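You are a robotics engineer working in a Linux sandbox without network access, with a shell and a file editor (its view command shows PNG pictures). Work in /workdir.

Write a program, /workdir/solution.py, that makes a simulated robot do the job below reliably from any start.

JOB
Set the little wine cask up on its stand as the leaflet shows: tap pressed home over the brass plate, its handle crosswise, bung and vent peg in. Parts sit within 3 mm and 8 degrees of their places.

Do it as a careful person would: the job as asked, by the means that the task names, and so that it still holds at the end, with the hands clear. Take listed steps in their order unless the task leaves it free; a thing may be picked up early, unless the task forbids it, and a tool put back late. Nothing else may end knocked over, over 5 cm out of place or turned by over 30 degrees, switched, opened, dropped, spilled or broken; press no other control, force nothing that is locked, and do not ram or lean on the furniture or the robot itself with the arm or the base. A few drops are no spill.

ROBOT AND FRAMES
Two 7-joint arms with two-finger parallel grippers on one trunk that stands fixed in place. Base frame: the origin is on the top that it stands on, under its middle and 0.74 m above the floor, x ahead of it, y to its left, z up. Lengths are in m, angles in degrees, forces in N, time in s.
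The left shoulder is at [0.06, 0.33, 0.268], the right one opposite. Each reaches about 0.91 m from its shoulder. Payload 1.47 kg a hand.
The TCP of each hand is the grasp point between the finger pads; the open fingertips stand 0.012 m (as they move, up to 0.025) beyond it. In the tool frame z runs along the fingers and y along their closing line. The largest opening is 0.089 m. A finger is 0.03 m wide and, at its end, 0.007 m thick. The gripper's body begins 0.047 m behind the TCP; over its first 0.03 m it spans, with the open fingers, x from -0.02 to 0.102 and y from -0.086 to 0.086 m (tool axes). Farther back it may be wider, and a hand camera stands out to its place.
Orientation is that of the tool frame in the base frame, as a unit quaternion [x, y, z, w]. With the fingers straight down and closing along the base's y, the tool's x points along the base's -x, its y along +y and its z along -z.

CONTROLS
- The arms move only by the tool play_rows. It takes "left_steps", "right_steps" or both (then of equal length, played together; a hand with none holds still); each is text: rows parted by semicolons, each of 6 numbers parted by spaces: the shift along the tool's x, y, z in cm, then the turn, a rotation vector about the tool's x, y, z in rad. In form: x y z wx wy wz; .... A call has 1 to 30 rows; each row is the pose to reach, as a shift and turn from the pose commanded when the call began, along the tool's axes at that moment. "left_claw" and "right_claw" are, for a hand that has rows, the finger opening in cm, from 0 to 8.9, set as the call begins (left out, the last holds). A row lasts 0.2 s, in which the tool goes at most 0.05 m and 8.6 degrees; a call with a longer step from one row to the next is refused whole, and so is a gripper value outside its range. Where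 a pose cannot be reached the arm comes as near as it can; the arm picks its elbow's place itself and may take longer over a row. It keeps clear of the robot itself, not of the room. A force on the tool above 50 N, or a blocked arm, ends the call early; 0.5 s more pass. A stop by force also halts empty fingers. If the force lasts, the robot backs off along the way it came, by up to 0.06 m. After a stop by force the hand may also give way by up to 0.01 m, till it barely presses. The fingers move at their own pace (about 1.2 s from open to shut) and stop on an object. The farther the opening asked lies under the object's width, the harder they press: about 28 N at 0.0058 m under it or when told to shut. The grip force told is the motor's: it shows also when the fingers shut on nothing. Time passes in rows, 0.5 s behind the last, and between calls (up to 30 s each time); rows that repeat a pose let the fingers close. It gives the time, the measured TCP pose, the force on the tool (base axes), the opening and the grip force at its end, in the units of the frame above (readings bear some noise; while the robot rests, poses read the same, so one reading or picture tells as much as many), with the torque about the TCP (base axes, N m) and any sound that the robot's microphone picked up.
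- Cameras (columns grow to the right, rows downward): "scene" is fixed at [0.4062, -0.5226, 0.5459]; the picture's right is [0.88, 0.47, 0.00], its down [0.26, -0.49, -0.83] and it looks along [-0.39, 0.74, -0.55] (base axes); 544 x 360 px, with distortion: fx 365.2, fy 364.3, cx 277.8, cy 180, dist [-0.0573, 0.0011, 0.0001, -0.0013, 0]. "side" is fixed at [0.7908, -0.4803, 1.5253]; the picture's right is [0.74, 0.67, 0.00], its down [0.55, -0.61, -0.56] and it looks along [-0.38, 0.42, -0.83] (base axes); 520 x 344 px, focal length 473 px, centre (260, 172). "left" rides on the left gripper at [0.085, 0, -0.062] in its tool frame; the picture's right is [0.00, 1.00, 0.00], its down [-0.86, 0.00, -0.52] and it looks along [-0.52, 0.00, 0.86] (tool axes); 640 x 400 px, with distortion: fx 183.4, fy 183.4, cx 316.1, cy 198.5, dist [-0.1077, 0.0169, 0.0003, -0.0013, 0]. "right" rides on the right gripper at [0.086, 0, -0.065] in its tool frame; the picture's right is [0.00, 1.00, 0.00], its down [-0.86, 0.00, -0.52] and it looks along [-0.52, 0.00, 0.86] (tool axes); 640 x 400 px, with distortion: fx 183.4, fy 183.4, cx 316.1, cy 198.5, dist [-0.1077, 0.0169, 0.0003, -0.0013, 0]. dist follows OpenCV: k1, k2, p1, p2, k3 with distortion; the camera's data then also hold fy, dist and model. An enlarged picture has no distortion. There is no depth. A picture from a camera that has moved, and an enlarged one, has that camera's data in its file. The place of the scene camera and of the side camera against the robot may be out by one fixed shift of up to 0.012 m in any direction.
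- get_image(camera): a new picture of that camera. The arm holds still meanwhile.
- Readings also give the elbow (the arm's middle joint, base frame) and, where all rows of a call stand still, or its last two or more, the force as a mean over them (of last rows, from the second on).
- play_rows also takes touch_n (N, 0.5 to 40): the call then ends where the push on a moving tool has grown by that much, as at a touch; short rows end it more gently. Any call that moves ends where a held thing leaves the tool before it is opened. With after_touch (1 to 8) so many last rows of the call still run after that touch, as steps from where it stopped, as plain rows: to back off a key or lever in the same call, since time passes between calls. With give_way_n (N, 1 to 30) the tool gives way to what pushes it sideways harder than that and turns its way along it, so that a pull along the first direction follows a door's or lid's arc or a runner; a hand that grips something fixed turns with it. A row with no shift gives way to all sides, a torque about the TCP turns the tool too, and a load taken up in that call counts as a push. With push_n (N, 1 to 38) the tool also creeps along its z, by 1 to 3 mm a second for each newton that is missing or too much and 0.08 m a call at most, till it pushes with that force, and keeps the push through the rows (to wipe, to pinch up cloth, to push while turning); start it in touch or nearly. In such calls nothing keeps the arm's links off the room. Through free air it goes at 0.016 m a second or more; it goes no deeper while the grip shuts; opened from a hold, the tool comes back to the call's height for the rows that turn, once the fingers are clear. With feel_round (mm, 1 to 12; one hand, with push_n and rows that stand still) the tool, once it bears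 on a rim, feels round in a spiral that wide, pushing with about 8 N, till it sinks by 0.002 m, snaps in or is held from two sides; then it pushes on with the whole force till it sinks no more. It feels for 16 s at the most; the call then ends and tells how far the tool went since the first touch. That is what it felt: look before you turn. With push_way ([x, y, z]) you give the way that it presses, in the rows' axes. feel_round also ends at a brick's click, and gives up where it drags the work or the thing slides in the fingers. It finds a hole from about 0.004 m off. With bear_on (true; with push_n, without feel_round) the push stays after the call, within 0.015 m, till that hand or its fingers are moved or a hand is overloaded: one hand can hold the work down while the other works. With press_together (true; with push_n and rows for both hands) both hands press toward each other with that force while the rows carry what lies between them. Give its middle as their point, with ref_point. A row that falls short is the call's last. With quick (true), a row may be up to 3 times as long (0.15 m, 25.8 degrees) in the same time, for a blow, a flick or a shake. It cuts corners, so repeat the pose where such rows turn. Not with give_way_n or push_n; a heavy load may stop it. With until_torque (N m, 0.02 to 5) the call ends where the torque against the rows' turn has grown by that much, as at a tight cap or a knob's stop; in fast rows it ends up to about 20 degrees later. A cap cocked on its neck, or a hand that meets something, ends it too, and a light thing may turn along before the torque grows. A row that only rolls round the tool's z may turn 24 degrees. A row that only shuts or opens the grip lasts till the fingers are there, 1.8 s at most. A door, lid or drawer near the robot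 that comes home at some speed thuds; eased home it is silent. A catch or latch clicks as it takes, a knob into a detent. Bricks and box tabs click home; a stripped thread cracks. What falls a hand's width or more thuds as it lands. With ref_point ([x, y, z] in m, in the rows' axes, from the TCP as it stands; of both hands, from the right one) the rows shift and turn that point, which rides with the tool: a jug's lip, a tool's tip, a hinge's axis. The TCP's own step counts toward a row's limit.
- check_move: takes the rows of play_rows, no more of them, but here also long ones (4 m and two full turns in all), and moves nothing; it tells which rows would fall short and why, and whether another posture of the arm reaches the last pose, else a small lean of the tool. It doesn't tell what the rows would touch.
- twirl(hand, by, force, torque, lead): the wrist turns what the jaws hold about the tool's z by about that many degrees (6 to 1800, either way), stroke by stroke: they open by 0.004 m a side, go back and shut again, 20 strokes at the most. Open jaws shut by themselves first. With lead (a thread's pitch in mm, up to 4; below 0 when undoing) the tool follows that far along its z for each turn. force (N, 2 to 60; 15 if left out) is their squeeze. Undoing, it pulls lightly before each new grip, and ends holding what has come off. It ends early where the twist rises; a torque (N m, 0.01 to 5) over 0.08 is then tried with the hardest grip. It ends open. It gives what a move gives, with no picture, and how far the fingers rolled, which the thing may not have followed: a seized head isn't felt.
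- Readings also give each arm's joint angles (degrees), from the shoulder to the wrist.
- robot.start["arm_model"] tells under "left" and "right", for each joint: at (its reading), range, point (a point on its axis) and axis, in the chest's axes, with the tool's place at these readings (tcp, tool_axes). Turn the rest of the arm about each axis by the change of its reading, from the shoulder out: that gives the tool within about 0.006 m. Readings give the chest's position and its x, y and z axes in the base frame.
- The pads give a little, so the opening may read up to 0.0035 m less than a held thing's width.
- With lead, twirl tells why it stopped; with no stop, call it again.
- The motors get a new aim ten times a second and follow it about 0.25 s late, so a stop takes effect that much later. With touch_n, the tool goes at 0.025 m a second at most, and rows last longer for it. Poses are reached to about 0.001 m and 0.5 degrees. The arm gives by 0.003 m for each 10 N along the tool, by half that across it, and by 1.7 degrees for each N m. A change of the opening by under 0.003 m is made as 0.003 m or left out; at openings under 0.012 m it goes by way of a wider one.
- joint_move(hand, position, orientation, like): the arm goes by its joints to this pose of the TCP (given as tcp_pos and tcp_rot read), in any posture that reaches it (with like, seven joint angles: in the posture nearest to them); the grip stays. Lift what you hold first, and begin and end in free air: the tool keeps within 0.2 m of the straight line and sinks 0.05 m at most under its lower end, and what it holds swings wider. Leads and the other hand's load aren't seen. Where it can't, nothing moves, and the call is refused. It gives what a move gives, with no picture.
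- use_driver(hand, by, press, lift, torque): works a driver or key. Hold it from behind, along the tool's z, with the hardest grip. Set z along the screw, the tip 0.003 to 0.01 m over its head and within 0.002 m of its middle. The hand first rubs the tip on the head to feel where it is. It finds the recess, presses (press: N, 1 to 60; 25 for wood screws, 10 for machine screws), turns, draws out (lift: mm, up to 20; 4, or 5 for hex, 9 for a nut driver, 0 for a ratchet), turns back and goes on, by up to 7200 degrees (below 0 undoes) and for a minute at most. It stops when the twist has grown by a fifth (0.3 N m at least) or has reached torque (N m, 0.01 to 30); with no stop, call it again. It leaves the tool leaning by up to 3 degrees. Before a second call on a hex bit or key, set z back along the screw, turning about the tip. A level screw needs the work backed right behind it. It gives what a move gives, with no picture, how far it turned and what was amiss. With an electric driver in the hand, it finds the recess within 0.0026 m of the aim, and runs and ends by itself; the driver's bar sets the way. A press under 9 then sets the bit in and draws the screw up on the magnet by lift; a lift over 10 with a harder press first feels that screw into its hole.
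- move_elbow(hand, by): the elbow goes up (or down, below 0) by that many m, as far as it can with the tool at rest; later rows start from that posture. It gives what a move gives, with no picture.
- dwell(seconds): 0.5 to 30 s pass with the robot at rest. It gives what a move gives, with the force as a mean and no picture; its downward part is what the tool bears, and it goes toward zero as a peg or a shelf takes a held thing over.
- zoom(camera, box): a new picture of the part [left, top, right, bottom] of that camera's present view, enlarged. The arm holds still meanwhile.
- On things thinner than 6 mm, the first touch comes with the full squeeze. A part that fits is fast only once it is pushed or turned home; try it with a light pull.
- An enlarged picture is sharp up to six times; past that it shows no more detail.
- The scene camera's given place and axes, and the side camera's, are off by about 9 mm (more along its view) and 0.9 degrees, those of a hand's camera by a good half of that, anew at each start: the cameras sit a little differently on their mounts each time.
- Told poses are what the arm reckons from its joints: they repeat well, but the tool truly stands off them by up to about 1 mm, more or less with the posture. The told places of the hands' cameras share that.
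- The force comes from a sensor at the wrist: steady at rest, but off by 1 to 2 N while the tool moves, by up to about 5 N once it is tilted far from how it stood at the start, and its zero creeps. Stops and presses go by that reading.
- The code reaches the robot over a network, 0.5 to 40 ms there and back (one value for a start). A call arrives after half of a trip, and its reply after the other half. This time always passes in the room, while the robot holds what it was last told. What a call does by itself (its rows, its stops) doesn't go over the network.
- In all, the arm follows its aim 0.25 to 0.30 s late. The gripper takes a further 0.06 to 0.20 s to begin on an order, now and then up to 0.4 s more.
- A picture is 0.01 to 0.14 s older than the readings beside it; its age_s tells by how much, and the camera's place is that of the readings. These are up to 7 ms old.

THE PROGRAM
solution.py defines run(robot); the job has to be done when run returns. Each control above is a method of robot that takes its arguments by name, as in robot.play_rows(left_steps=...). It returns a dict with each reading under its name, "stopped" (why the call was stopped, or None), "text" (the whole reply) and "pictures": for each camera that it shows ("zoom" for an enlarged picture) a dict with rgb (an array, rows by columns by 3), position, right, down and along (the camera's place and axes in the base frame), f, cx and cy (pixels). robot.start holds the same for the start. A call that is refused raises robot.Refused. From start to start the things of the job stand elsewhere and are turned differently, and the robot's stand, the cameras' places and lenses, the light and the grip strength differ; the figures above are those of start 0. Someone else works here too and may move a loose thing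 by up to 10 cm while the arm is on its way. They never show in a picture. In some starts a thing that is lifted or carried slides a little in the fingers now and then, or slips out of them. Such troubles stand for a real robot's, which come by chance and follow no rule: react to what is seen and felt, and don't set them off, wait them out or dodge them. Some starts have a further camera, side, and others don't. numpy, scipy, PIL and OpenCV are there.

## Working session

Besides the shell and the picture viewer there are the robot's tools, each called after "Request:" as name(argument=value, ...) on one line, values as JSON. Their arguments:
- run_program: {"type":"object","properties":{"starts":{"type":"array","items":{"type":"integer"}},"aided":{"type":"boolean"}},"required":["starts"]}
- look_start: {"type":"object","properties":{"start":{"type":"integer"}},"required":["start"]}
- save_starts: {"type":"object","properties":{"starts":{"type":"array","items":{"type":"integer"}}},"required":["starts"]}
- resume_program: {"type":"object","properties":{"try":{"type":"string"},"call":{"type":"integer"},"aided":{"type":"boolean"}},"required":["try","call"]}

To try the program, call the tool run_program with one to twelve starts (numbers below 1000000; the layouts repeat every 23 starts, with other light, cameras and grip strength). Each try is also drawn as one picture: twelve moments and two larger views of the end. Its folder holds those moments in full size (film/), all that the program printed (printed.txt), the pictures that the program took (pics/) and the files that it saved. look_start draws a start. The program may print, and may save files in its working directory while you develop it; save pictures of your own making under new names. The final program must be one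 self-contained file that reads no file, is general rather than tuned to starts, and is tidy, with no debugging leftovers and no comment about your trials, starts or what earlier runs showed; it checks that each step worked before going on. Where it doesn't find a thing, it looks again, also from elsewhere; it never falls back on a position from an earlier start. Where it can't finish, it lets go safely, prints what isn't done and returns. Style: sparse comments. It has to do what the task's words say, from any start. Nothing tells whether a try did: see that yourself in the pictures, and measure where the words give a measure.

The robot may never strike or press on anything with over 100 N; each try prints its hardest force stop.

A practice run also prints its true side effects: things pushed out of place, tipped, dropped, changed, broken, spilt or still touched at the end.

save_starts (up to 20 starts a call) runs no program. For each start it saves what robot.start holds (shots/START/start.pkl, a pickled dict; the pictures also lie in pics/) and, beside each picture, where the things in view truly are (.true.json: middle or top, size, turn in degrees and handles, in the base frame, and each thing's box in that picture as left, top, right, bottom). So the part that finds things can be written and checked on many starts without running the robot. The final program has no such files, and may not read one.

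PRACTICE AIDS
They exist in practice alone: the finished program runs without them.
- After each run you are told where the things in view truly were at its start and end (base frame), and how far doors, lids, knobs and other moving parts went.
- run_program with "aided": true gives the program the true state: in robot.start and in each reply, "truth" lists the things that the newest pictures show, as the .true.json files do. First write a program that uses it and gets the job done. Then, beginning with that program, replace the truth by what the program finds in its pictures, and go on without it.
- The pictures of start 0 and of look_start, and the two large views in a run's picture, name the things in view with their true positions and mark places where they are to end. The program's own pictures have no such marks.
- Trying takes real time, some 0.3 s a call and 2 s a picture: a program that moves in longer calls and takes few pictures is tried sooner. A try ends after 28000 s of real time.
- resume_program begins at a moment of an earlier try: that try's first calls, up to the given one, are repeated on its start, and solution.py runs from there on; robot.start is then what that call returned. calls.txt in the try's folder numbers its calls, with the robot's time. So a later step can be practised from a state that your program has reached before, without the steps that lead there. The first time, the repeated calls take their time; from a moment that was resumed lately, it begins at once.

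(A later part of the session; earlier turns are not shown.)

```bash
cd /workdir; cat dev/p4_arm.py dev/p5_bench.py
```

```text
POSTURES = {"right": (40, 0, 40, 130, 0, 58, 40), "left": (45, -25, -60, 155, 160, -38, -80)}
POSTURE_WEIGHTS = np.array([0.3, 0.3, 0.5, 0.1, 1, 0.1, 0]) * 0.02


class Arm:
    """One arm with its gripper and hand camera."""

    def __init__(self, robot, side, readings):
        self.robot, self.side, self.readings = robot, side, readings
        model, chest = readings["arm_model"][side], np.array(readings["chest position"])
        self.zero, self.limits = np.array(model["at"]), np.array(model["range"]).T
        self.joints = list(zip(chest + model["point"], unit(np.array(model["axis"]))))
        self.home = frame(chest + model["tcp"], model["tool_axes"])
        self.mount, self.calibrated = np.eye(4), False
        self.lens = View(readings["pictures"][side], self.mount)
        self.rig = inv(self.pose) @ self.lens.told
        self.column = self.joints[0][0][:2]
        self.aim, self.heard, self.free = self.pose, "", np.zeros(3)
        self.load = self.hold = self.source = None

    def read(self, name):
        return np.array(self.readings[f"{self.side}_{name}"], float)

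    @property
    def pose(self):
        return frame(self.read("tcp_pos"), Rotation.from_quat(self.read("tcp_rot")).as_matrix().T)

    @property
    def opening(self):
        return float(self.read("opening"))

    @property
    def force(self):
        return self.read("ft_force") - self.free

    def tare(self):
        self.free = self.read("ft_force")

    def call(self, control, **args):
        try:
            reply = getattr(self.robot, control)(**args)
        except self.robot.Refused as refusal:
            raise Blocked(f"the {self.side} arm refused: {refusal}") from None
        self.readings.update(reply)
        self.heard += str(reply.get("heard") or "")
        if self.load and self.opening < self.hold.width - 0.005:
            part, self.aim = self.unload(), self.pose
            part.lost = True
            raise Trouble(f"the {part.shape.name} left the fingers")
        return reply

    def unload(self, onto=None):
        part, self.load = self.load, None
        part.put(part.pose, onto)
        return part

    def release(self, onto=None):
        self.unload(onto)
        self.grip(self.hold.opening)

    def carrying(self, T):
        """The tool's pose that brings the held part to T."""
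        return T @ inv(self.load.local)

    def chain(self, angles):
        """How the link behind each joint has moved from the model's posture."""
        T = np.eye(4)
        for (point, axis), angle in zip(self.joints, angles - self.zero):
            T = T @ shift(*point) @ turn(axis, angle) @ shift(*-point)
            yield T

    def forward(self, angles):
        return list(self.chain(angles))[-1] @ self.home

    def posture(self, T):
        """Joint angles for a tool pose, close to this arm's working posture."""
        usual = np.array(POSTURES[self.side], float)

        def misfit(q, margin):
            v = untwist(inv(T) @ self.forward(q))
            room = np.minimum(q - self.limits[0], self.limits[1] - q)
            return np.r_[3000 * v[:3], 1000 * v[3:], POSTURE_WEIGHTS * (q - usual), 0.2 * np.maximum(0, margin - room)]
        q = usual.copy()
        q[6] += bearing(inv(self.forward(usual)) @ T)
        for margin in (np.r_[[6] * 6, -720], 6):
            q = least_squares(misfit, q, args=(margin,), x_scale=30, max_nfev=60).x
            q[6] = wrap(q[6])
        return q

    def reaches(self, T, things):
        """Whether the tool can be at T with forearm and wrist clear of the bench and the things."""
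        q = self.posture(T)
        elbow, wrist, _, flange = [apply(link, point) for link, (point, _) in zip(self.chain(q), self.joints)][3:]
        limb = np.linspace([elbow, flange], wrist, 8)
        distance, angle = apart(T, self.forward(q))
        return (distance < MM and angle < 0.3 and min(np.minimum(q - self.limits[0], self.limits[1] - q)) > 2
                and limb[..., 2].min() > 0.07 and clearance(limb, things).min() > 0.055)

    def halfway(self, T):
        """The middle of the way to T, which keeps clear of the arm's own column."""
        half = (self.pose[:3, 3] + T[:3, 3]) / 2
        out = half[:2] - self.column
        if apart(self.pose, T)[0] > 0.12 and norm(out) < 0.21:
            half[:2] = self.column + 0.21 * unit(np.array([abs(out[0]), out[1]]))
        return half

    def travel(self, T, splits=2):
        """Through free air by the joints, in legs that stay near the direct way."""
        angles, goal = self.read("joint angles"), self.posture(T)
        midway = self.forward((angles + goal) / 2)
        off = midway[:3, 3] - self.halfway(T)
        if splits and (norm(off) > 0.04 or off[2] < -0.01) and abs(goal[4] - angles[4]) < 90:
            attempt(self.travel, shift(*-off) @ midway, splits - 1, failure=Blocked)
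            return self.travel(T, splits - 1)
        try:
            stopped = self.call("joint_move", hand=self.side, position=T[:3, 3].tolist(), like=goal.tolist(),
                                orientation=Rotation.from_matrix(T[:3, :3]).as_quat().tolist())["stopped"]
        except Blocked:
            distance, angle = apart(self.pose, T)
            if distance > 0.06 or angle > 30 or self.move(T) or apart(self.pose, T)[0] > 0.003:
                raise
            return
        self.aim = self.pose if stopped else T
        if stopped:
            raise Trouble(f"the {self.side} hand was stopped on its way")

    def rows(self, poses):
        rows = [untwist(inv(self.aim) @ T) * (100, 100, 100, 1, 1, 1) for T in poses]
        return {f"{self.side}_steps": ";".join(" ".join(f"{v:.5f}" for v in row) for row in rows)}

    def play(self, poses, opening=None, **options):
        """Runs through tool poses, one a row; tells why the call was stopped, if it was."""
        options.update(self.rows(poses))
        if opening is not None:
            options[f"{self.side}_claw"] = 100 * opening
        stopped = self.call("play_rows", **options)["stopped"] or ""
        distance, angle = apart(poses[-1], self.pose)
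        astray = (distance > 1.3 * MM or angle > 0.8) and norm(self.force) < 3
        self.aim = self.pose if stopped or astray or "push_n" in options else poses[-1]
        if "limit" in stopped or "blocked" in stopped:
            raise Trouble(f"the {self.side} hand was stopped on its way")
        return stopped

    def move(self, T, step=0.02, **options):
        """In a straight line, about step a row; tells whether a touch ended the move."""
        for _ in range(2):
            v = untwist(inv(self.aim) @ T)
            n = int(np.clip(np.ceil(max(norm(v[:3]) / step, np.degrees(norm(v[3:])) / 6)), 1, 30))
            stopped = self.play([self.aim @ twist(v * k / n) for k in range(1, n + 1)], **options)
            if "left the tool" not in stopped:
                break
        return bool(stopped)

    def nudge(self, by):
        """A short step, then a rest for a steady force reading."""
        self.play([shift(*by) @ self.aim] * 3)

    def lean(self, down, anchor):
        """A nudge downward that sheds sideways force and keeps the tool over anchor."""
        aside = self.force / 5 * MM + (anchor - self.pose)[:3, 3] / 2
        self.nudge(np.r_[np.clip(aside[:2], -MM, MM), -down])

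    def rise(self, height, step=0.02):
        self.move(raised(self.aim, height), step)

    def grip(self, opening):
        if abs(opening - self.opening) > 0.002 or opening == 0:
            self.play([self.aim] * 2, opening)

    def look(self):
        return View(self.call("get_image", camera=self.side)["pictures"][self.side], self.mount, self.pose, self.opening)

    def close_up(self, points, margin=0.006):
        """An enlarged picture of these points."""
        C = apply(inv(self.pose @ self.rig @ self.mount), points)
        size, uv = self.lens.size, np.clip(self.lens.pixels(C[C[:, 2] > 0.02]), 0, self.lens.size)
        if not len(uv):
            return self.look()
        scale = self.lens.focal[0] / max(np.median(C[:, 2]), 0.05)
        half = (uv.max(0) - uv.min(0)) / 2 + margin * scale
        half = size * np.clip(max(*half / size, 0.1 * MM * scale), 1 / 12, 0.5)
        middle = np.clip((uv.max(0) + uv.min(0)) / 2, half, size - half)
        box = np.clip(np.r_[middle - half, middle + half], 0, np.r_[size, size]).tolist()
        return View(self.call("zoom", camera=self.side, box=box)["pictures"]["zoom"], self.mount, self.pose, self.opening)


ON_BENCH = spread(2, 2, 0.4, 0.2, 0.2, 2)
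SEATED = spread(1.5, 1.5, 1.5, 1.5, 1.5, 1.5)
PARK = {"left": hanging((0.3, 0.6, 0.25), 90), "right": hanging((0.33, -0.15, 0.25), 0)}
FAIR_MATCH, GOOD_MATCH, SURE_MATCH = 0.45, 0.6, 0.7


class Part:
    """A thing whose pose is kept relative to what carries it, and how it stands and is gripped before it is fitted."""

    def __init__(self, shape, arm, period=180, rest=np.eye(4), grip=None, hover=0.07, yaw=90):
        self.shape, self.arm, self.period, self.rest, self.yaw = shape, arm, period, rest, yaw
        self.grip, self.hover = grip, hover
        self.carrier = self.local = self.taken_from = None
        self.lost = False

    @property
    def pose(self):
        return self.local if self.carrier is None else self.carrier.pose @ self.local

    @property
    def known(self):
        return self.local is not None and not self.lost and getattr(self.carrier, "known", True)

    def put(self, pose, carrier=None):
        self.carrier, self.local = carrier, pose if carrier is None else inv(carrier.pose) @ pose

    @property
    def corners(self):
        return apply(self.pose, self.shape.corners)

    @property
    def viewpoint(self):
        return raised(self.grip.pose, self.hover)


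class Bench:
    """What stands where, and the looks, moves and grips that all steps use."""

    def __init__(self, robot):
        readings = dict(robot.start)
        left, right = self.left, self.right = Arm(robot, "left", readings), Arm(robot, "right", readings)
        self.base, self.rack, self.tray = Part(BASE, right, 360), Part(RACK, right, yaw=-90), Part(TRAY, left)
        self.saddles = [Part(SADDLE, right, grip=Grip(hanging((0, 0, 0.042), 0, -12), 0.012, 0.032), yaw=-90)
                        for _ in SLOTS]
        self.rail = Part(RAIL, right, grip=Grip(hanging((0, 0, 0.029), 0, 8), 0.012, 0.026), hover=0.1)
        self.cask = Part(CASK, right, 180, shift(0, 0, 0.058), Grip(hanging((0, 0, 0.077), -90), 0.054, 0.078), 0.06)
        self.tap = Part(TAP, left, 360, shift(0, 0, 0.0305) @ turn(Y, 2),
                        Grip(hanging((0, 0, -0.006), -10, 14) @ shift(0.005, 0, -0.025), 0.018, 0.029), 0.05)
        self.handle, self.bung, self.peg = (
            Part(shape, left, period, shift(0, 0, 0.018),
                 Grip(hanging((0, 0, 0.0025 + fingertip(width)), 0), width, width + 0.012))
            for shape, period, width in ((HANDLE, 180, 0.03), (BUNG, 1, 0.026), (PEG, 1, 0.013)))
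        self.holes = dict(zip((self.tap, self.handle, self.bung, self.peg), TRAY_HOLES))
        self.parts = [self.base, self.rack, self.tray, *self.saddles, self.rail, self.cask, *self.holes]
        self.fixtures = [(BACK, np.eye(4))]
        self.regions = {self.rack: (0.18, -0.1), self.rail: (0.25, -0.08), self.cask: (0.1, 0.13), self.tray: (0.2, 0.45)}
        front, rear = self.saddles
        self.places = {front: (self.base, flat(SLOTS[1] * MM, 0, 0.005, -90)),
                       rear: (self.base, flat(SLOTS[0] * MM, 0, 0.005, -90)),
                       self.rail: (self.base, shift(-0.025, 0, 0.027)),
                       self.cask: (self.base, shift(-0.025, 0, 0.104)),
                       self.tap: (self.cask, shift(0.096, 0, -0.02)),
                       self.handle: (self.tap, shift(0, 0, 0.012)),
                       self.bung: (self.cask, shift(0, 0, 0.052)),
                       self.peg: (self.bung, shift(0, 0, 0.012))}

    def host(self, part):
        return self.places[part][0]

    def place(self, part):
        return self.host(part).pose @ self.places[part][1]

    def offset(self, part):
        """How far a part is from its place, in the place's axes."""
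        return (inv(self.place(part)) @ part.pose)[:3, 3]

    def at_place(self, part):
        distance, angle = apart(self.place(part), facing(part.pose, bearing(self.place(part)), part.period))
        return distance < 2.3 * MM and angle < 5

    def fitted(self, part):
        return part.carrier is self.host(part) and self.at_place(part)

    def others(self, part):
        return [(p.shape, p.pose) for p in self.parts if p is not part and p.known]

    def clashes(self, part, T):
        """Whether a part at T would be inside something else."""
        return clearance(apply(T, part.shape.core), self.others(part)) < 2 * MM

    def measure(self, arm, part, sigma, shape=None, guesses=(), enough=GOOD_MATCH):
        """Refits a part in a close-up; the match, or 0 where it doesn't show as expected."""
        shape, others, found = shape or part.shape, self.others(part), []
        view = arm.close_up(apply(part.pose, shape.corners), 0.004 + 2 * max(sigma[:3]))
        for scale in (1, 2.5):
            found += [fit([view], shape, T, sigma * scale, others) for T in guesses or [part.pose]]
            T, quality = max(found, key=lambda f: support([view], shape, f[0], others))
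            if quality >= GOOD_MATCH:
                break
        if quality < enough:
            return 0
        part.put(T, part.carrier)
        return quality

    def spot(self, view, part, centre, radius, sigma=ON_BENCH):
        """Poses at which a picture seems to show a part, the likeliest first."""
        others = self.others(part)
        found = [fit([view], part.shape, T, sigma, others)
                 for T in candidates([view], part.shape, [part.rest], centre, radius, max(part.period, 15), others, 4)]
        return [facing(T, part.yaw, part.period) for T, quality in found
                if quality > FAIR_MATCH and not self.clashes(part, T)]

    def go(self, arm, T):
        """Up, over the things in the way, and down to T."""
        distance, angle = apart(arm.aim, T)
        if distance < 0.012 and angle < 5:
            return arm.move(T, 0.006)
        if self.base.known and gap(make_hand(round(arm.opening, 3)), T, self.others(arm.load)) < -3 * MM:
            raise Blocked(f"something is in the {arm.side} hand's way")
        way = np.linspace([arm.pose[:2, 3], T[:2, 3]], arm.halfway(T)[:2], 15).reshape(-1, 2)
        below = max(0.025, arm.pose[2, 3] - arm.load.corners[:, 2].min()) if arm.load else 0.025
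        height = max(below + 0.03, 0.22 * any(part.lost for part in self.parts))
        for part in self.parts:
            if part.known and not any(p is arm.load for p in (part, part.carrier)):
                P = part.corners
                off = norm(P[:, None, :2] - way, axis=2).min(1)
                height = max(height, *(P[:, 2] + np.where(off < 0.1, below + 0.02, np.where(off < 0.15, -0.02, -1))))
        if arm.pose[2, 3] < height - 0.003:
            arm.rise(height - arm.pose[2, 3])
        above, aside = (raised(P, max(0, height - P[2, 3])) for P in (T, PARK[arm.side]))
        if not attempt(arm.travel, above, failure=Blocked):
            arm.travel(aside)
            arm.travel(above)
        if height > T[2, 3]:
            arm.move(T)

    def park(self, arm):
        if apart(arm.pose, PARK[arm.side])[0] > 0.01:
            self.go(arm, PARK[arm.side])

    def make_way(self, arm):
        self.park(self.left if arm is self.right else self.right)

    def sightings(self, part, centre, radius):
        """Likely poses of a part, from one viewpoint after another."""
        arm, side = part.arm, 1 if part.arm is self.left else -1
        for dx, dy, yaw in ((0, 0, 0), (0, 0.04, 60), (0.04, -0.05, -50), (0.03, 0.08, 10)):
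            spot = np.clip(centre[0] + dx, 0.2 if centre[1] > 0.2 else 0.14, 0.33), centre[1] + side * dy, 0.23
            if attempt(self.go, arm, hanging(spot, yaw if arm is self.right else 60 + yaw / 2)):
                yield from self.spot(arm.look(), part, centre, radius)[:2]

    def inspect(self, part, viewpoint):
        """Measures a part from viewpoint, a pose in the part's frame."""
        sigma = ON_BENCH if part.carrier is None else SEATED
        return attempt(self.go, part.arm, part.pose @ viewpoint) and self.measure(part.arm, part, sigma)

    def search(self, part, viewpoint, centre, radius):
        """Looks round for a part that stands on the bench as it should."""
        last = part.carrier, part.local
        for guess in self.sightings(part, centre, radius):
            part.put(guess)
            if (self.inspect(part, viewpoint) and self.inspect(part, viewpoint) >= SURE_MATCH
                    and not self.clashes(part, part.pose)):
                return
            part.carrier, part.local = last
        part.lost = part.known and part in self.places
        raise Trouble(f"the {part.shape.name} was not found")

    def find_base(self):
        self.locate(self.base, hanging((-0.025, 0, 0.26), -90))
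        return True

    def locate(self, part, viewpoint):
        """Measures a part as last seen, else where its stand has gone, else wherever the pictures show it."""
        if part.local is None:
            self.search(part, viewpoint, self.regions[part], 0.2)
        elif not (self.inspect(part, viewpoint)
                  or (part.carrier is self.base and self.find_base() and self.inspect(part, viewpoint))):
            self.search(part, viewpoint, part.pose[:2, 3], 0.14)
        if apart(part.arm.pose, part.pose @ viewpoint)[0] > 0.008 and not self.inspect(part, viewpoint):
            raise Trouble(f"the {part.shape.name} is no longer where it was")

    def seize(self, arm, part, grip):
        """Goes on from a viewpoint close by and grips a part."""
        goal = part.pose @ grip.pose
        arm.move(shift(*(arm.aim - goal)[:3, 3] / 2) @ goal)
        arm.move(goal, 0.005, touch_n=5)
        if apart(arm.pose, goal)[0] < 0.005:
            arm.grip(0)
        if not -0.004 < arm.opening - grip.width < 0.002:
            part.put(part.pose)
            part.lost = True
            arm.grip(grip.opening)
            raise Trouble(f"the fingers did not close square on the {part.shape.name}")
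        slip = untwist(inv(goal) @ arm.pose) * (1, 0, 1, 0, 1, 0)
        arm.load, arm.hold, arm.source = part, grip, arm.pose
        part.put(arm.pose @ inv(grip.pose @ twist(slip)), arm)

    def take(self, part):
        part.arm.grip(part.grip.opening)
        self.locate(part, part.viewpoint)
        self.seize(part.arm, part, part.grip)
        part.taken_from = part.pose

    def lift(self, arm):
        """Lifts what has just been gripped, but leaves it if it holds fast."""
        part = arm.load
        if arm.move(raised(arm.aim, 0.025), 0.003, touch_n=15):
            arm.release()
            part.lost = True
            raise Trouble(f"the {part.shape.name} does not come free")

    def check_hold(self, arm, slides=(0,)):
        """Refits the held part, which can only slide and turn along the pads."""
        part, yaws = arm.load, [0]
        closing = abs(part.local[1, :3]) > 0.7
        sigma = spread(*np.where(closing, 0.8, (1, 1, 2.2)), *np.where(closing, 2, 0.4))
        if part is self.tap:
            sigma[5], yaws = np.radians(2), range(-12, 13, 4)
        guesses = [raised(part.pose, -slide) @ turn(Z, yaw) for slide in slides for yaw in yaws]
        if not self.measure(arm, part, sigma, guesses=guesses, enough=FAIR_MATCH):
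            raise Trouble(f"the {part.shape.name} has shifted in the fingers")

    def ease_down(self, arm, T, heights, limit):
        """Lowers the held part through these heights above T, yielding sideways; tells whether it stayed under limit."""
        arm.play([arm.carrying(raised(T, heights[0] + 0.002))] * 3)
        arm.tare()
        for height in heights:
            for _ in range(3):
                arm.play([arm.carrying(raised(T, height))] * 3)
                if norm(arm.force[:2]) < 0.8 or arm.force[2] > 2 * limit:
                    break
                T = shift(*0.5 * MM * unit(arm.force[:2])) @ T
            if arm.force[2] > limit:
                arm.nudge(Z * (arm.force[2] / 3 + 0.5) * MM)
                return False
        return True

    def put_back(self, arm):
        """Sets what the hand holds down where it came from."""
        part = arm.load
        if part:
            self.go(arm, raised(arm.source, 0.05))
            arm.move(arm.source, 0.003, touch_n=4)
            arm.release()
            part.lost = True
            arm.rise(0.05, 0.008)
```

```bash
cd /workdir; cat dev/p1_geo.py dev/p2_shapes.py
```

```text
"""Sets the table cask up on its stand, in the leaflet's order.

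Parts are found by fitting their edges to the hand cameras' pictures. The right hand builds the stand, lays the cask
on it and steadies it; the left hand fits tap, handle, bung and vent peg. Poses are 4x4 matrices in the base frame.
"""
from functools import cache, cached_property, partial
from itertools import cycle, islice, product
from typing import NamedTuple

import cv2
import numpy as np
from numpy.lib.stride_tricks import sliding_window_view
from scipy.optimize import least_squares
from scipy.spatial import ConvexHull
from scipy.spatial.transform import Rotation

MM = 1e-3
X, Y, Z = np.eye(3)
inv, norm = np.linalg.inv, np.linalg.norm


class Trouble(Exception):
    """A step did not work."""


class Blocked(Trouble):
    """The robot refused a move."""


class Missing(Trouble):
    """A fallen part is nowhere on the bench."""


def attempt(action, *args, failure=Trouble):
    try:
        action(*args)
    except failure:
        return False
    return True


def shift(x=0.0, y=0.0, z=0.0):
    T = np.eye(4)
    T[:3, 3] = x, y, z
    return T


def turn(axis, degrees):
    T = np.eye(4)
    T[:3, :3] = cv2.Rodrigues(np.asarray(axis, float) * np.radians(degrees))[0]
    return T


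def frame(origin, axes):
    T = shift(*origin)
    T[:3, :3] = Rotation.from_matrix(np.array(axes).T).as_matrix()
    return T


def twist(v):
    return shift(*v[:3]) @ turn(v[3:], 180 / np.pi)


def untwist(T):
    return np.r_[T[:3, 3], Rotation.from_matrix(T[:3, :3]).as_rotvec()]


def flat(x, y, z, yaw):
    return shift(x, y, z) @ turn(Z, yaw)


def raised(T, height):
    return shift(0, 0, height) @ T


def hanging(point, yaw, lean=0.0):
    """Tool pose with the fingers down, the camera toward the bearing yaw and the wrist leaning that way too."""
    return flat(*point, yaw) @ turn(X, 180) @ turn(Y, -lean)


def bearing(T):
    return np.degrees(np.arctan2(T[1, 0], T[0, 0]))


def tilt(T):
    return np.degrees(np.arccos(np.clip(T[2, 2], -1, 1)))


def wrap(degrees, period=360):
    return (degrees + period / 2) % period - period / 2


def facing(T, yaw, period):
    """Of the poses that look alike every period degrees about their z, the one whose bearing is nearest to yaw."""
    return T @ turn(Z, period * np.round(wrap(yaw - bearing(T)) / period))


def apply(T, points):
    return np.asarray(points) @ T[:3, :3].T + T[:3, 3]


def unit(v):
    return v / np.maximum(norm(v, axis=-1, keepdims=True), 1e-12)


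def apart(A, B):
    """Distance and angle between two poses."""
    v = untwist(inv(A) @ B)
    return norm(v[:3]), np.degrees(norm(v[3:]))


def spread(x=0, y=0, z=0, roll=0, pitch=0, yaw=0):
    """Uncertainty of a pose along its own axes, given in mm and degrees."""
    return np.r_[np.array([x, y, z]) * MM, np.radians([roll, pitch, yaw])]


def across(axis):
    u = unit(np.cross(axis, Y if abs(axis[1]) < 0.9 else X))
    return u, np.cross(axis, u)


class Shape:
    """Edges, round surfaces and convex solids of a part; built in mm, kept in m."""

    def __init__(self, name, step, contrast=5.0):
        self.name, self.step, self.contrast = name, step, contrast
        self.points, self.ways = np.zeros((0, 3)), np.zeros((0, 3))
        self.corners, self.hulls, self.solids, self.cones = np.zeros((0, 3)), [], [], []

    def _add(self, points, ways):
        self.points = np.vstack([self.points, points * MM])
        self.ways = np.vstack([self.ways, ways])

    def _stations(self, length, least=1):
        n = max(least, round(length / self.step))
        return (np.arange(n)[:, None] + 0.5) / n

    def line(self, a, b):
        a, b = np.array(a, float), np.array(b, float)
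        t = self._stations(norm(b - a), 2)
        self._add(a + (0.04 + 0.92 * t) * (b - a), np.tile(unit(b - a), (len(t), 1)))

    def outline(self, points):
        for a, b in zip(points, points[1:] + points[:1]):
            self.line(a, b)

    def rect(self, x, y, z):
        self.outline([(x[0], y[0], z), (x[1], y[0], z), (x[1], y[1], z), (x[0], y[1], z)])

    def ring(self, centre, axis, radius):
        u, w = across(axis)
        a = 2 * np.pi * self._stations(2 * np.pi * radius, 10)
        self._add(np.array(centre) + radius * (np.cos(a) * u + np.sin(a) * w), np.cos(a) * w - np.sin(a) * u)

    def solid(self, points):
        hull = ConvexHull(np.array(points, float) * MM)
        self.corners = np.vstack([self.corners, hull.points])
        self.hulls.append(hull)
        self.solids.append(np.unique(hull.equations.round(7), axis=0))

    def block(self, x, y, z):
        self.solid([(a, b, c) for a in x for b in y for c in z])

    def box(self, x, y, z, foot=True):
        self.block(x, y, z)
        for c in z if foot else z[1:]:
            self.rect(x, y, c)
        for a in x:
            for b in y:
                self.line((a, b, z[0]), (a, b, z[1]))

    def rounded(self, x, y, z, radius):
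        """A box with rounded edges, which show only as outlines."""
        ends = np.array([x, y, z]) + (radius, -radius)
        corners = np.array([(a, b, c) for a in ends[0] for b in ends[1] for c in ends[2]])
        for k, axis in enumerate((X, Y, Z)):
            t = self._stations(ends[k, 1] - ends[k, 0]) * (ends[k, 1] - ends[k, 0])
            for start in corners[corners[:, k] == ends[k, 0]]:
                self.cones.append(((start + t * axis) * MM, np.full_like(t, radius * MM), 0, axis))
        ways = unit(np.array([(a, b, c) for a in (-1, 0, 1) for b in (-1, 0, 1) for c in (-1, 0, 1)], float))
        self.solid((corners[:, None] + radius * ways).reshape(-1, 3))

    def plate(self, profile, half, pieces, smooth=()):
        """A profile in x and z, drawn out along y; pieces are its convex parts, smooth the x where it has no corner."""
        for y in (-half, half):
            self.outline([(x, y, z) for x, z in profile])
        for x, z in profile:
            if abs(x) not in smooth:
                self.line((x, -half, z), (x, half, z))
        for piece in pieces:
            self.solid([(x, y, z) for x, z in piece for y in (-half, half)])

    def turned(self, origin, axis, profile, rings=None):
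        """A convex body of revolution from (station, radius) pairs."""
        origin = np.array(origin, float)
        u, w = across(axis)
        for k in range(len(profile)) if rings is None else rings:
            self.ring(origin + profile[k][0] * axis, axis, profile[k][1])
        for (t0, r0), (t1, r1) in zip(profile, profile[1:]):
            s = self._stations(t1 - t0)
            self.cones.append(((origin + (t0 + s * (t1 - t0)) * axis) * MM, (r0 + s * (r1 - r0)) * MM,
                               (r1 - r0) / (t1 - t0), axis))
        self.solid([origin + t * axis + r * (np.cos(a) * u + np.sin(a) * w)
                    for t, r in profile for a in np.arange(16) * np.pi / 8])

    @property
    def core(self):
        return self.hulls[0].points.mean(0)

    @cached_property
    def middle(self):
        return (self.corners.min(0) + self.corners.max(0)) / 2

    @cached_property
    def size(self):
        return np.ptp(self.corners, axis=0).max()

    @cached_property
    def skin(self):
        """Points along the edges of the solids."""
        pairs = [hull.points[face[[k - 1, k]]] for hull in self.hulls for face in hull.simplices for k in range(3)]
        return np.unique(np.vstack([np.linspace(a, b, 2 + int(norm(b - a) / 0.007)) for a, b in pairs]).round(4), axis=0)

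    def edges(self, eye):
        """Edge points and their directions, with the outlines of round surfaces as seen from eye."""
        points, ways = [self.points], [self.ways]
        for centres, radii, slope, axis in self.cones:
            d = eye - centres
            height = d @ axis[:, None]
            out = d - height * axis
            cos = (radii + slope * height) / np.maximum(norm(out, axis=1, keepdims=True), 1e-9)
            ok = abs(cos[:, 0]) < 0.98
            cos, out = cos[ok], unit(out[ok])
            for side in (-1, 1):
                radial = cos * out + side * np.sqrt(1 - cos ** 2) * np.cross(axis, out)
                points.append(centres[ok] + radii[ok] * radial)
                ways.append(unit(axis + slope * radial))
        return np.vstack(points), np.vstack(ways)

    def gaps(self, points):
        """About how far each point stays outside the solids; below 0 inside."""
        gaps = np.ones(points.shape[:-1])
        for hull, planes in zip(self.hulls, self.solids):
            outside = np.array(np.maximum(hull.min_bound - points, points - hull.max_bound).max(-1))
            near = outside < 0.04
            outside[near] = (points[near] @ planes[:, :3].T + planes[:, 3]).max(-1)
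            gaps = np.minimum(gaps, outside)
        return gaps

    def hides(self, eye, points, margin):
        """Which points lie behind the solids, grown by margin."""
        hidden = np.zeros(len(points), bool)
        rays = points - eye
        for planes in self.solids:
            start = planes[:, :3] @ eye + planes[:, 3] - margin
            rate = rays @ planes[:, :3].T
            t = -start / np.where(abs(rate) < 1e-12, 1e-12, rate)
            enter = np.where(rate <= -1e-12, t, 0).max(1)
            leave = np.where(rate > -1e-12, t, 1).min(1)
            hidden |= np.maximum(enter, 0) < np.minimum(leave, 1)
        return hidden


def clearance(points, things):
    """How far each point stays from the (shape, pose) pairs."""
    gaps = np.ones(np.shape(points)[:-1])
    for shape, T in things:
        gaps = np.minimum(gaps, shape.gaps(apply(inv(T), points)))
    return gaps


def gap(shape, T, things):
    """About how far a shape at T stays from the bench and from the (shape, pose) pairs near it."""
    points, middle = apply(T, shape.skin), apply(T, shape.middle)
    gaps = [points[:, 2].min()]
    for other, pose in things:
        if other.gaps(apply(inv(pose), middle)) < 0.7 * shape.size:
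            theirs = apply(inv(T) @ pose, other.skin)
            gaps += [other.gaps(apply(inv(pose), points)).min(),
                     shape.gaps(theirs[norm(theirs - shape.middle, axis=1) < 0.7 * shape.size]).min(initial=1)]
    return min(gaps)


SLOTS = (-65, 15)
TRAY_HOLES = ((-80, 5.5), (-25, 5.3), (30, 8.5), (80, 3.1))


def make_base():
    s = Shape("base", 5)
    s.block((-110, 110), (-60, 60), (0, 20))
    s.rect((-110, 110), (-60, 60), 20)
    s.ring((75, 0, 20.5), Z, 25.8)
    s.step = 2.5
    for x in SLOTS:
        s.rect((x - 6.35, x + 6.35), (-25.4, 25.4), 20)
    return s


def make_saddle():
    s = Shape("saddle", 2.5)
    horn = [(6.8, 49), (19.5, 52), (31, 58.7), (40.3, 68), (46, 68)]
    half = [(6.8, 29)] + horn + [(46, 15), (25, 15), (25, 0)]
    pieces = [[(-25, 0), (25, 0), (25, 29), (-25, 29)]]
    for side in (-1, 1):
        pieces += [[(side * a[0], 15), (side * a[0], a[1]), (side * b[0], b[1]), (side * (b[0] + 1e-3), 15)]
                   for a, b in zip(horn, horn[1:])]
        pieces.append([(side * 6.8, 15), (side * 6.8, 49), (side * 46, 58), (side * 46, 15)])
    s.plate(half + [(-x, z) for x, z in half[::-1]], 6, pieces, smooth=(19.5, 31))
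    return s


def make_rail():
    s = Shape("rail", 3, contrast=60)
    half = [(58, 20), (58, 0), (46.7, 0), (46.7, 7.3), (33.3, 7.3), (33.3, 0)]
    s.plate(half + [(-x, z) for x, z in half[::-1]], 6, [[(-58, 7.3), (58, 7.3), (58, 20), (-58, 20)]])
    for x in ((-58, -46.7), (-33.3, 33.3), (46.7, 58)):
        s.block(x, (-6, 6), (0, 20))
    return s


def make_rack():
    s = Shape("rack", 4)
    for y in ((-54.5, -42.5), (-27.5, 27.5), (42.5, 54.5)):
        s.block((-49.7, 49.7), y, (0, 15))
        s.rect((-49.7, 49.7), y, 15)
        for x in (-40, 40):
            s.ring((x, sum(y) / 2, 17), Z, 3.1)
    return s


def cask_radius(x):
    return 52 - 7.8 * (x / 70) ** 2


def make_cask():
    s = Shape("cask", 5)
    s.turned((0, 0, 0), X, [(x, cask_radius(x)) for x in np.linspace(-70, 70, 9)], rings=[])
    for hoop_edge in (20, 29.1, 58, 69.2):
        for side in (-1, 1):
            s.ring((side * hoop_edge, 0, 0), X, cask_radius(hoop_edge))
    s.step = 2
    for lug in ((-27, -22), (22, 27)):
        s.box(lug, (-10.6, 10.6), (51.5, 75), foot=False)
    s.ring((0, 0, 51.7), Z, 8.37)
    return s


def make_tray():
    s = Shape("tray", 5)
    s.block((-110, 110), (-22, 22), (0, 18))
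    s.rect((-110, 110), (-22, 22), 18)
    return s


def make_hole(x, radius):
    s = Shape("tray hole", radius / 7)
    s.ring((x, 0, 18), Z, radius)
    s.corners = s.points
    return s


def make_chock():
    s = Shape("chock", 5)
    for ends in ((-46, -34), (34, 46)):
        s.block(ends, (-46, 46), (0, 27))
        s.block((-34, 34), ends, (0, 12))
    return s


def make_trunk():
    """The robot's columns and middle, with the room that the arms leave them."""
    s = Shape("trunk", 50)
    for y in (-330, 330):
        s.turned((60, y, 0), Z, [(0, 72), (330, 72)])
    s.turned((10, -5, 0), Z, [(0, 67), (140, 67)])
    s.turned((25, -5, 0), unit(Z - 0.18 * X), [(0, 45), (500, 45)])
    return s


def make_back():
    """The strip behind the robot, where the leaflet stands."""
    s = Shape("back of the bench", 50)
    s.solid([(x, y, z) for y in (-400, 700) for x, z in ((-75, 0), (-300, 0), (-150, 280), (-300, 280))])
    return s


def make_tap():
    s = Shape("tap", 1.5)
    s.turned((0, 0, 0), Z, [(-9.1, 9), (12, 9)])
    s.ring((0, 0, 12), Z, 6.35)
    s.turned((0, 0, 0), Z, [(-29, 5), (-9.1, 5)], rings=[0])
    s.turned((0, 0, 0), -X, [(7, 7), (30, 7)], rings=[1])
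    s.turned((0, 0, 0), -X, [(30, 7), (32, 9), (36, 9)], rings=[1, 2])
    s.turned((0, 0, 0), -X, [(36, 5.5), (47, 5.5), (49, 4.2)], rings=[2])
    return s


def make_handle():
    s = Shape("handle", 1.5)
    s.rounded((-3.8, 3.8), (-15, 15), (4, 20), 1.9)
    s.turned((0, 0, 0), Z, [(0, 7), (4, 7)])
    s.turned((0, 0, 0), Z, [(-16, 3.7), (-14.8, 4.7), (0, 4.7)], rings=[0])
    return s


def make_bung():
    s = Shape("bung", 1.5)
    s.turned((0, 0, 0), Z, [(0, 13), (12, 13)])
    s.ring((0, 0, 12), Z, 4.15)
    s.turned((0, 0, 0), Z, [(-13, 7), (-11.5, 8), (0, 8)], rings=[0])
    return s


def make_peg():
    s = Shape("vent peg", 1.2)
    s.turned((0, 0, 0), Z, [(0, 5.9), (13, 6.5), (17, 4.5)], rings=[0, 2])
    s.turned((0, 0, 0), Z, [(-15, 1.8), (-14, 2.5), (0, 2.5)], rings=[1])
    return s


def make_head():
    s = Shape("cask head", 4)
    s.ring((70, 0, 0), X, 44.3)
    s.ring((70, 0, 0), X, 38)
    s.step = 0.7
    s.ring((60, 0, -20), X, 5.85)
    s.corners = s.points
    return s


def fingertip(opening):
    """How far the fingertips stand beyond the TCP; the linkage swings them forward as they close."""
    return np.sqrt(0.055 ** 2 - (opening / 2 - 0.0089) ** 2) - 0.030


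def make_gripper(opening):
    s = Shape("gripper", 5)
    w, tip = opening / 2 / MM, fingertip(opening) / MM
    for side in (-1, 1):
        s.solid([(x, side * y, z) for x in (-15.5, 15.5)
                 for y, z in ((w, tip), (w + 8, tip), (w, tip - 42), (w + 16, tip - 42))])
        s.solid([(x, side * y, z) for x in (-19, 19)
                 for y, z in ((w + 4, tip - 40), (w + 26, tip - 36), (w + 45, tip - 62), (10, -70), (60, -70))])
    s.solid([(a * x, b * y, z) for x, y in ((40, 42), (22, 60)) for a, b, z in product((-1, 1), (-1, 1), (-200, -46))])
    return s


@cache
def make_hand(opening):
    s = make_gripper(opening)
    s.solid([(x, y, z) for y in (-25, 25) for x, z in ((40, -45), (106, -45), (106, -90), (55, -190), (40, -190))])
    s.turned((0, 0, 0), Z, [(-200, 60), (-170, 60)])
    return s


BASE, SADDLE, RAIL, RACK, CASK, TRAY = make_base(), make_saddle(), make_rail(), make_rack(), make_cask(), make_tray()
HEAD, TAP, HANDLE, BUNG, PEG = make_head(), make_tap(), make_handle(), make_bung(), make_peg()
CHOCK, TRUNK, BACK = make_chock(), make_trunk(), make_back()


class Grip(NamedTuple):
    """The tool's pose in a part's frame, the part's width there, and the opening before and after."""
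    pose: np.ndarray
    width: float
    opening: float


def pinch(point, axis, width, spare=12):
    """Two faces to hold a part by, as a grip that is yet to be turned about its closing line and set to a depth."""
    u, w = across(axis)
    return Grip(frame(np.array(point) * MM, [w, axis, u]), width * MM, (width + spare) * MM)


PINCHES = {
    SADDLE: [pinch((x, 0, 42), X, 39.2, 4.5) for x in (-26.4, 26.4)] + [pinch((0, 0, 8), X, 50)]
    + [pinch((x, 0, z), Y, 12) for x in (-32, 32) for z in (28, 45)],
    RAIL: [pinch((x, 0, 12), Y, 12) for x in (-50, -22, 0, 22, 50)] + [pinch((x, 0, 10), Z, 20) for x in (-22, 0, 22)],
    CASK: [pinch((0, 0, 64), X, 54, 16)] + [pinch((x, 0, 64), Y, 21.2) for x in (-24.5, 24.5)],
    TAP: [pinch((-20, 0, 0), X, 58, 8), pinch((0, 0, 2), Y, 18, 10), pinch((0, 0, -21), X, 10, 10),
          pinch((-34, 0, 0), Y, 18, 10), pinch((-34, 0, 0), Z, 18, 10)],
    HANDLE: [pinch((x, 0, z), Y, 30, 8) for x in (-2.5, 2.5) for z in (9, 16)]
    + [pinch((0, 0, 14), X, 8, 10), pinch((0, 0, -8), Y, 9.4, 8)],
    BUNG: [pinch((0, 0, z), Y, 26, 8) for z in (4, 8)] + [pinch((0, 0, -7), Y, 16, 8)],
    PEG: [pinch((0, 0, z), Y, 12.7, 8) for z in (6, 11)]}
```

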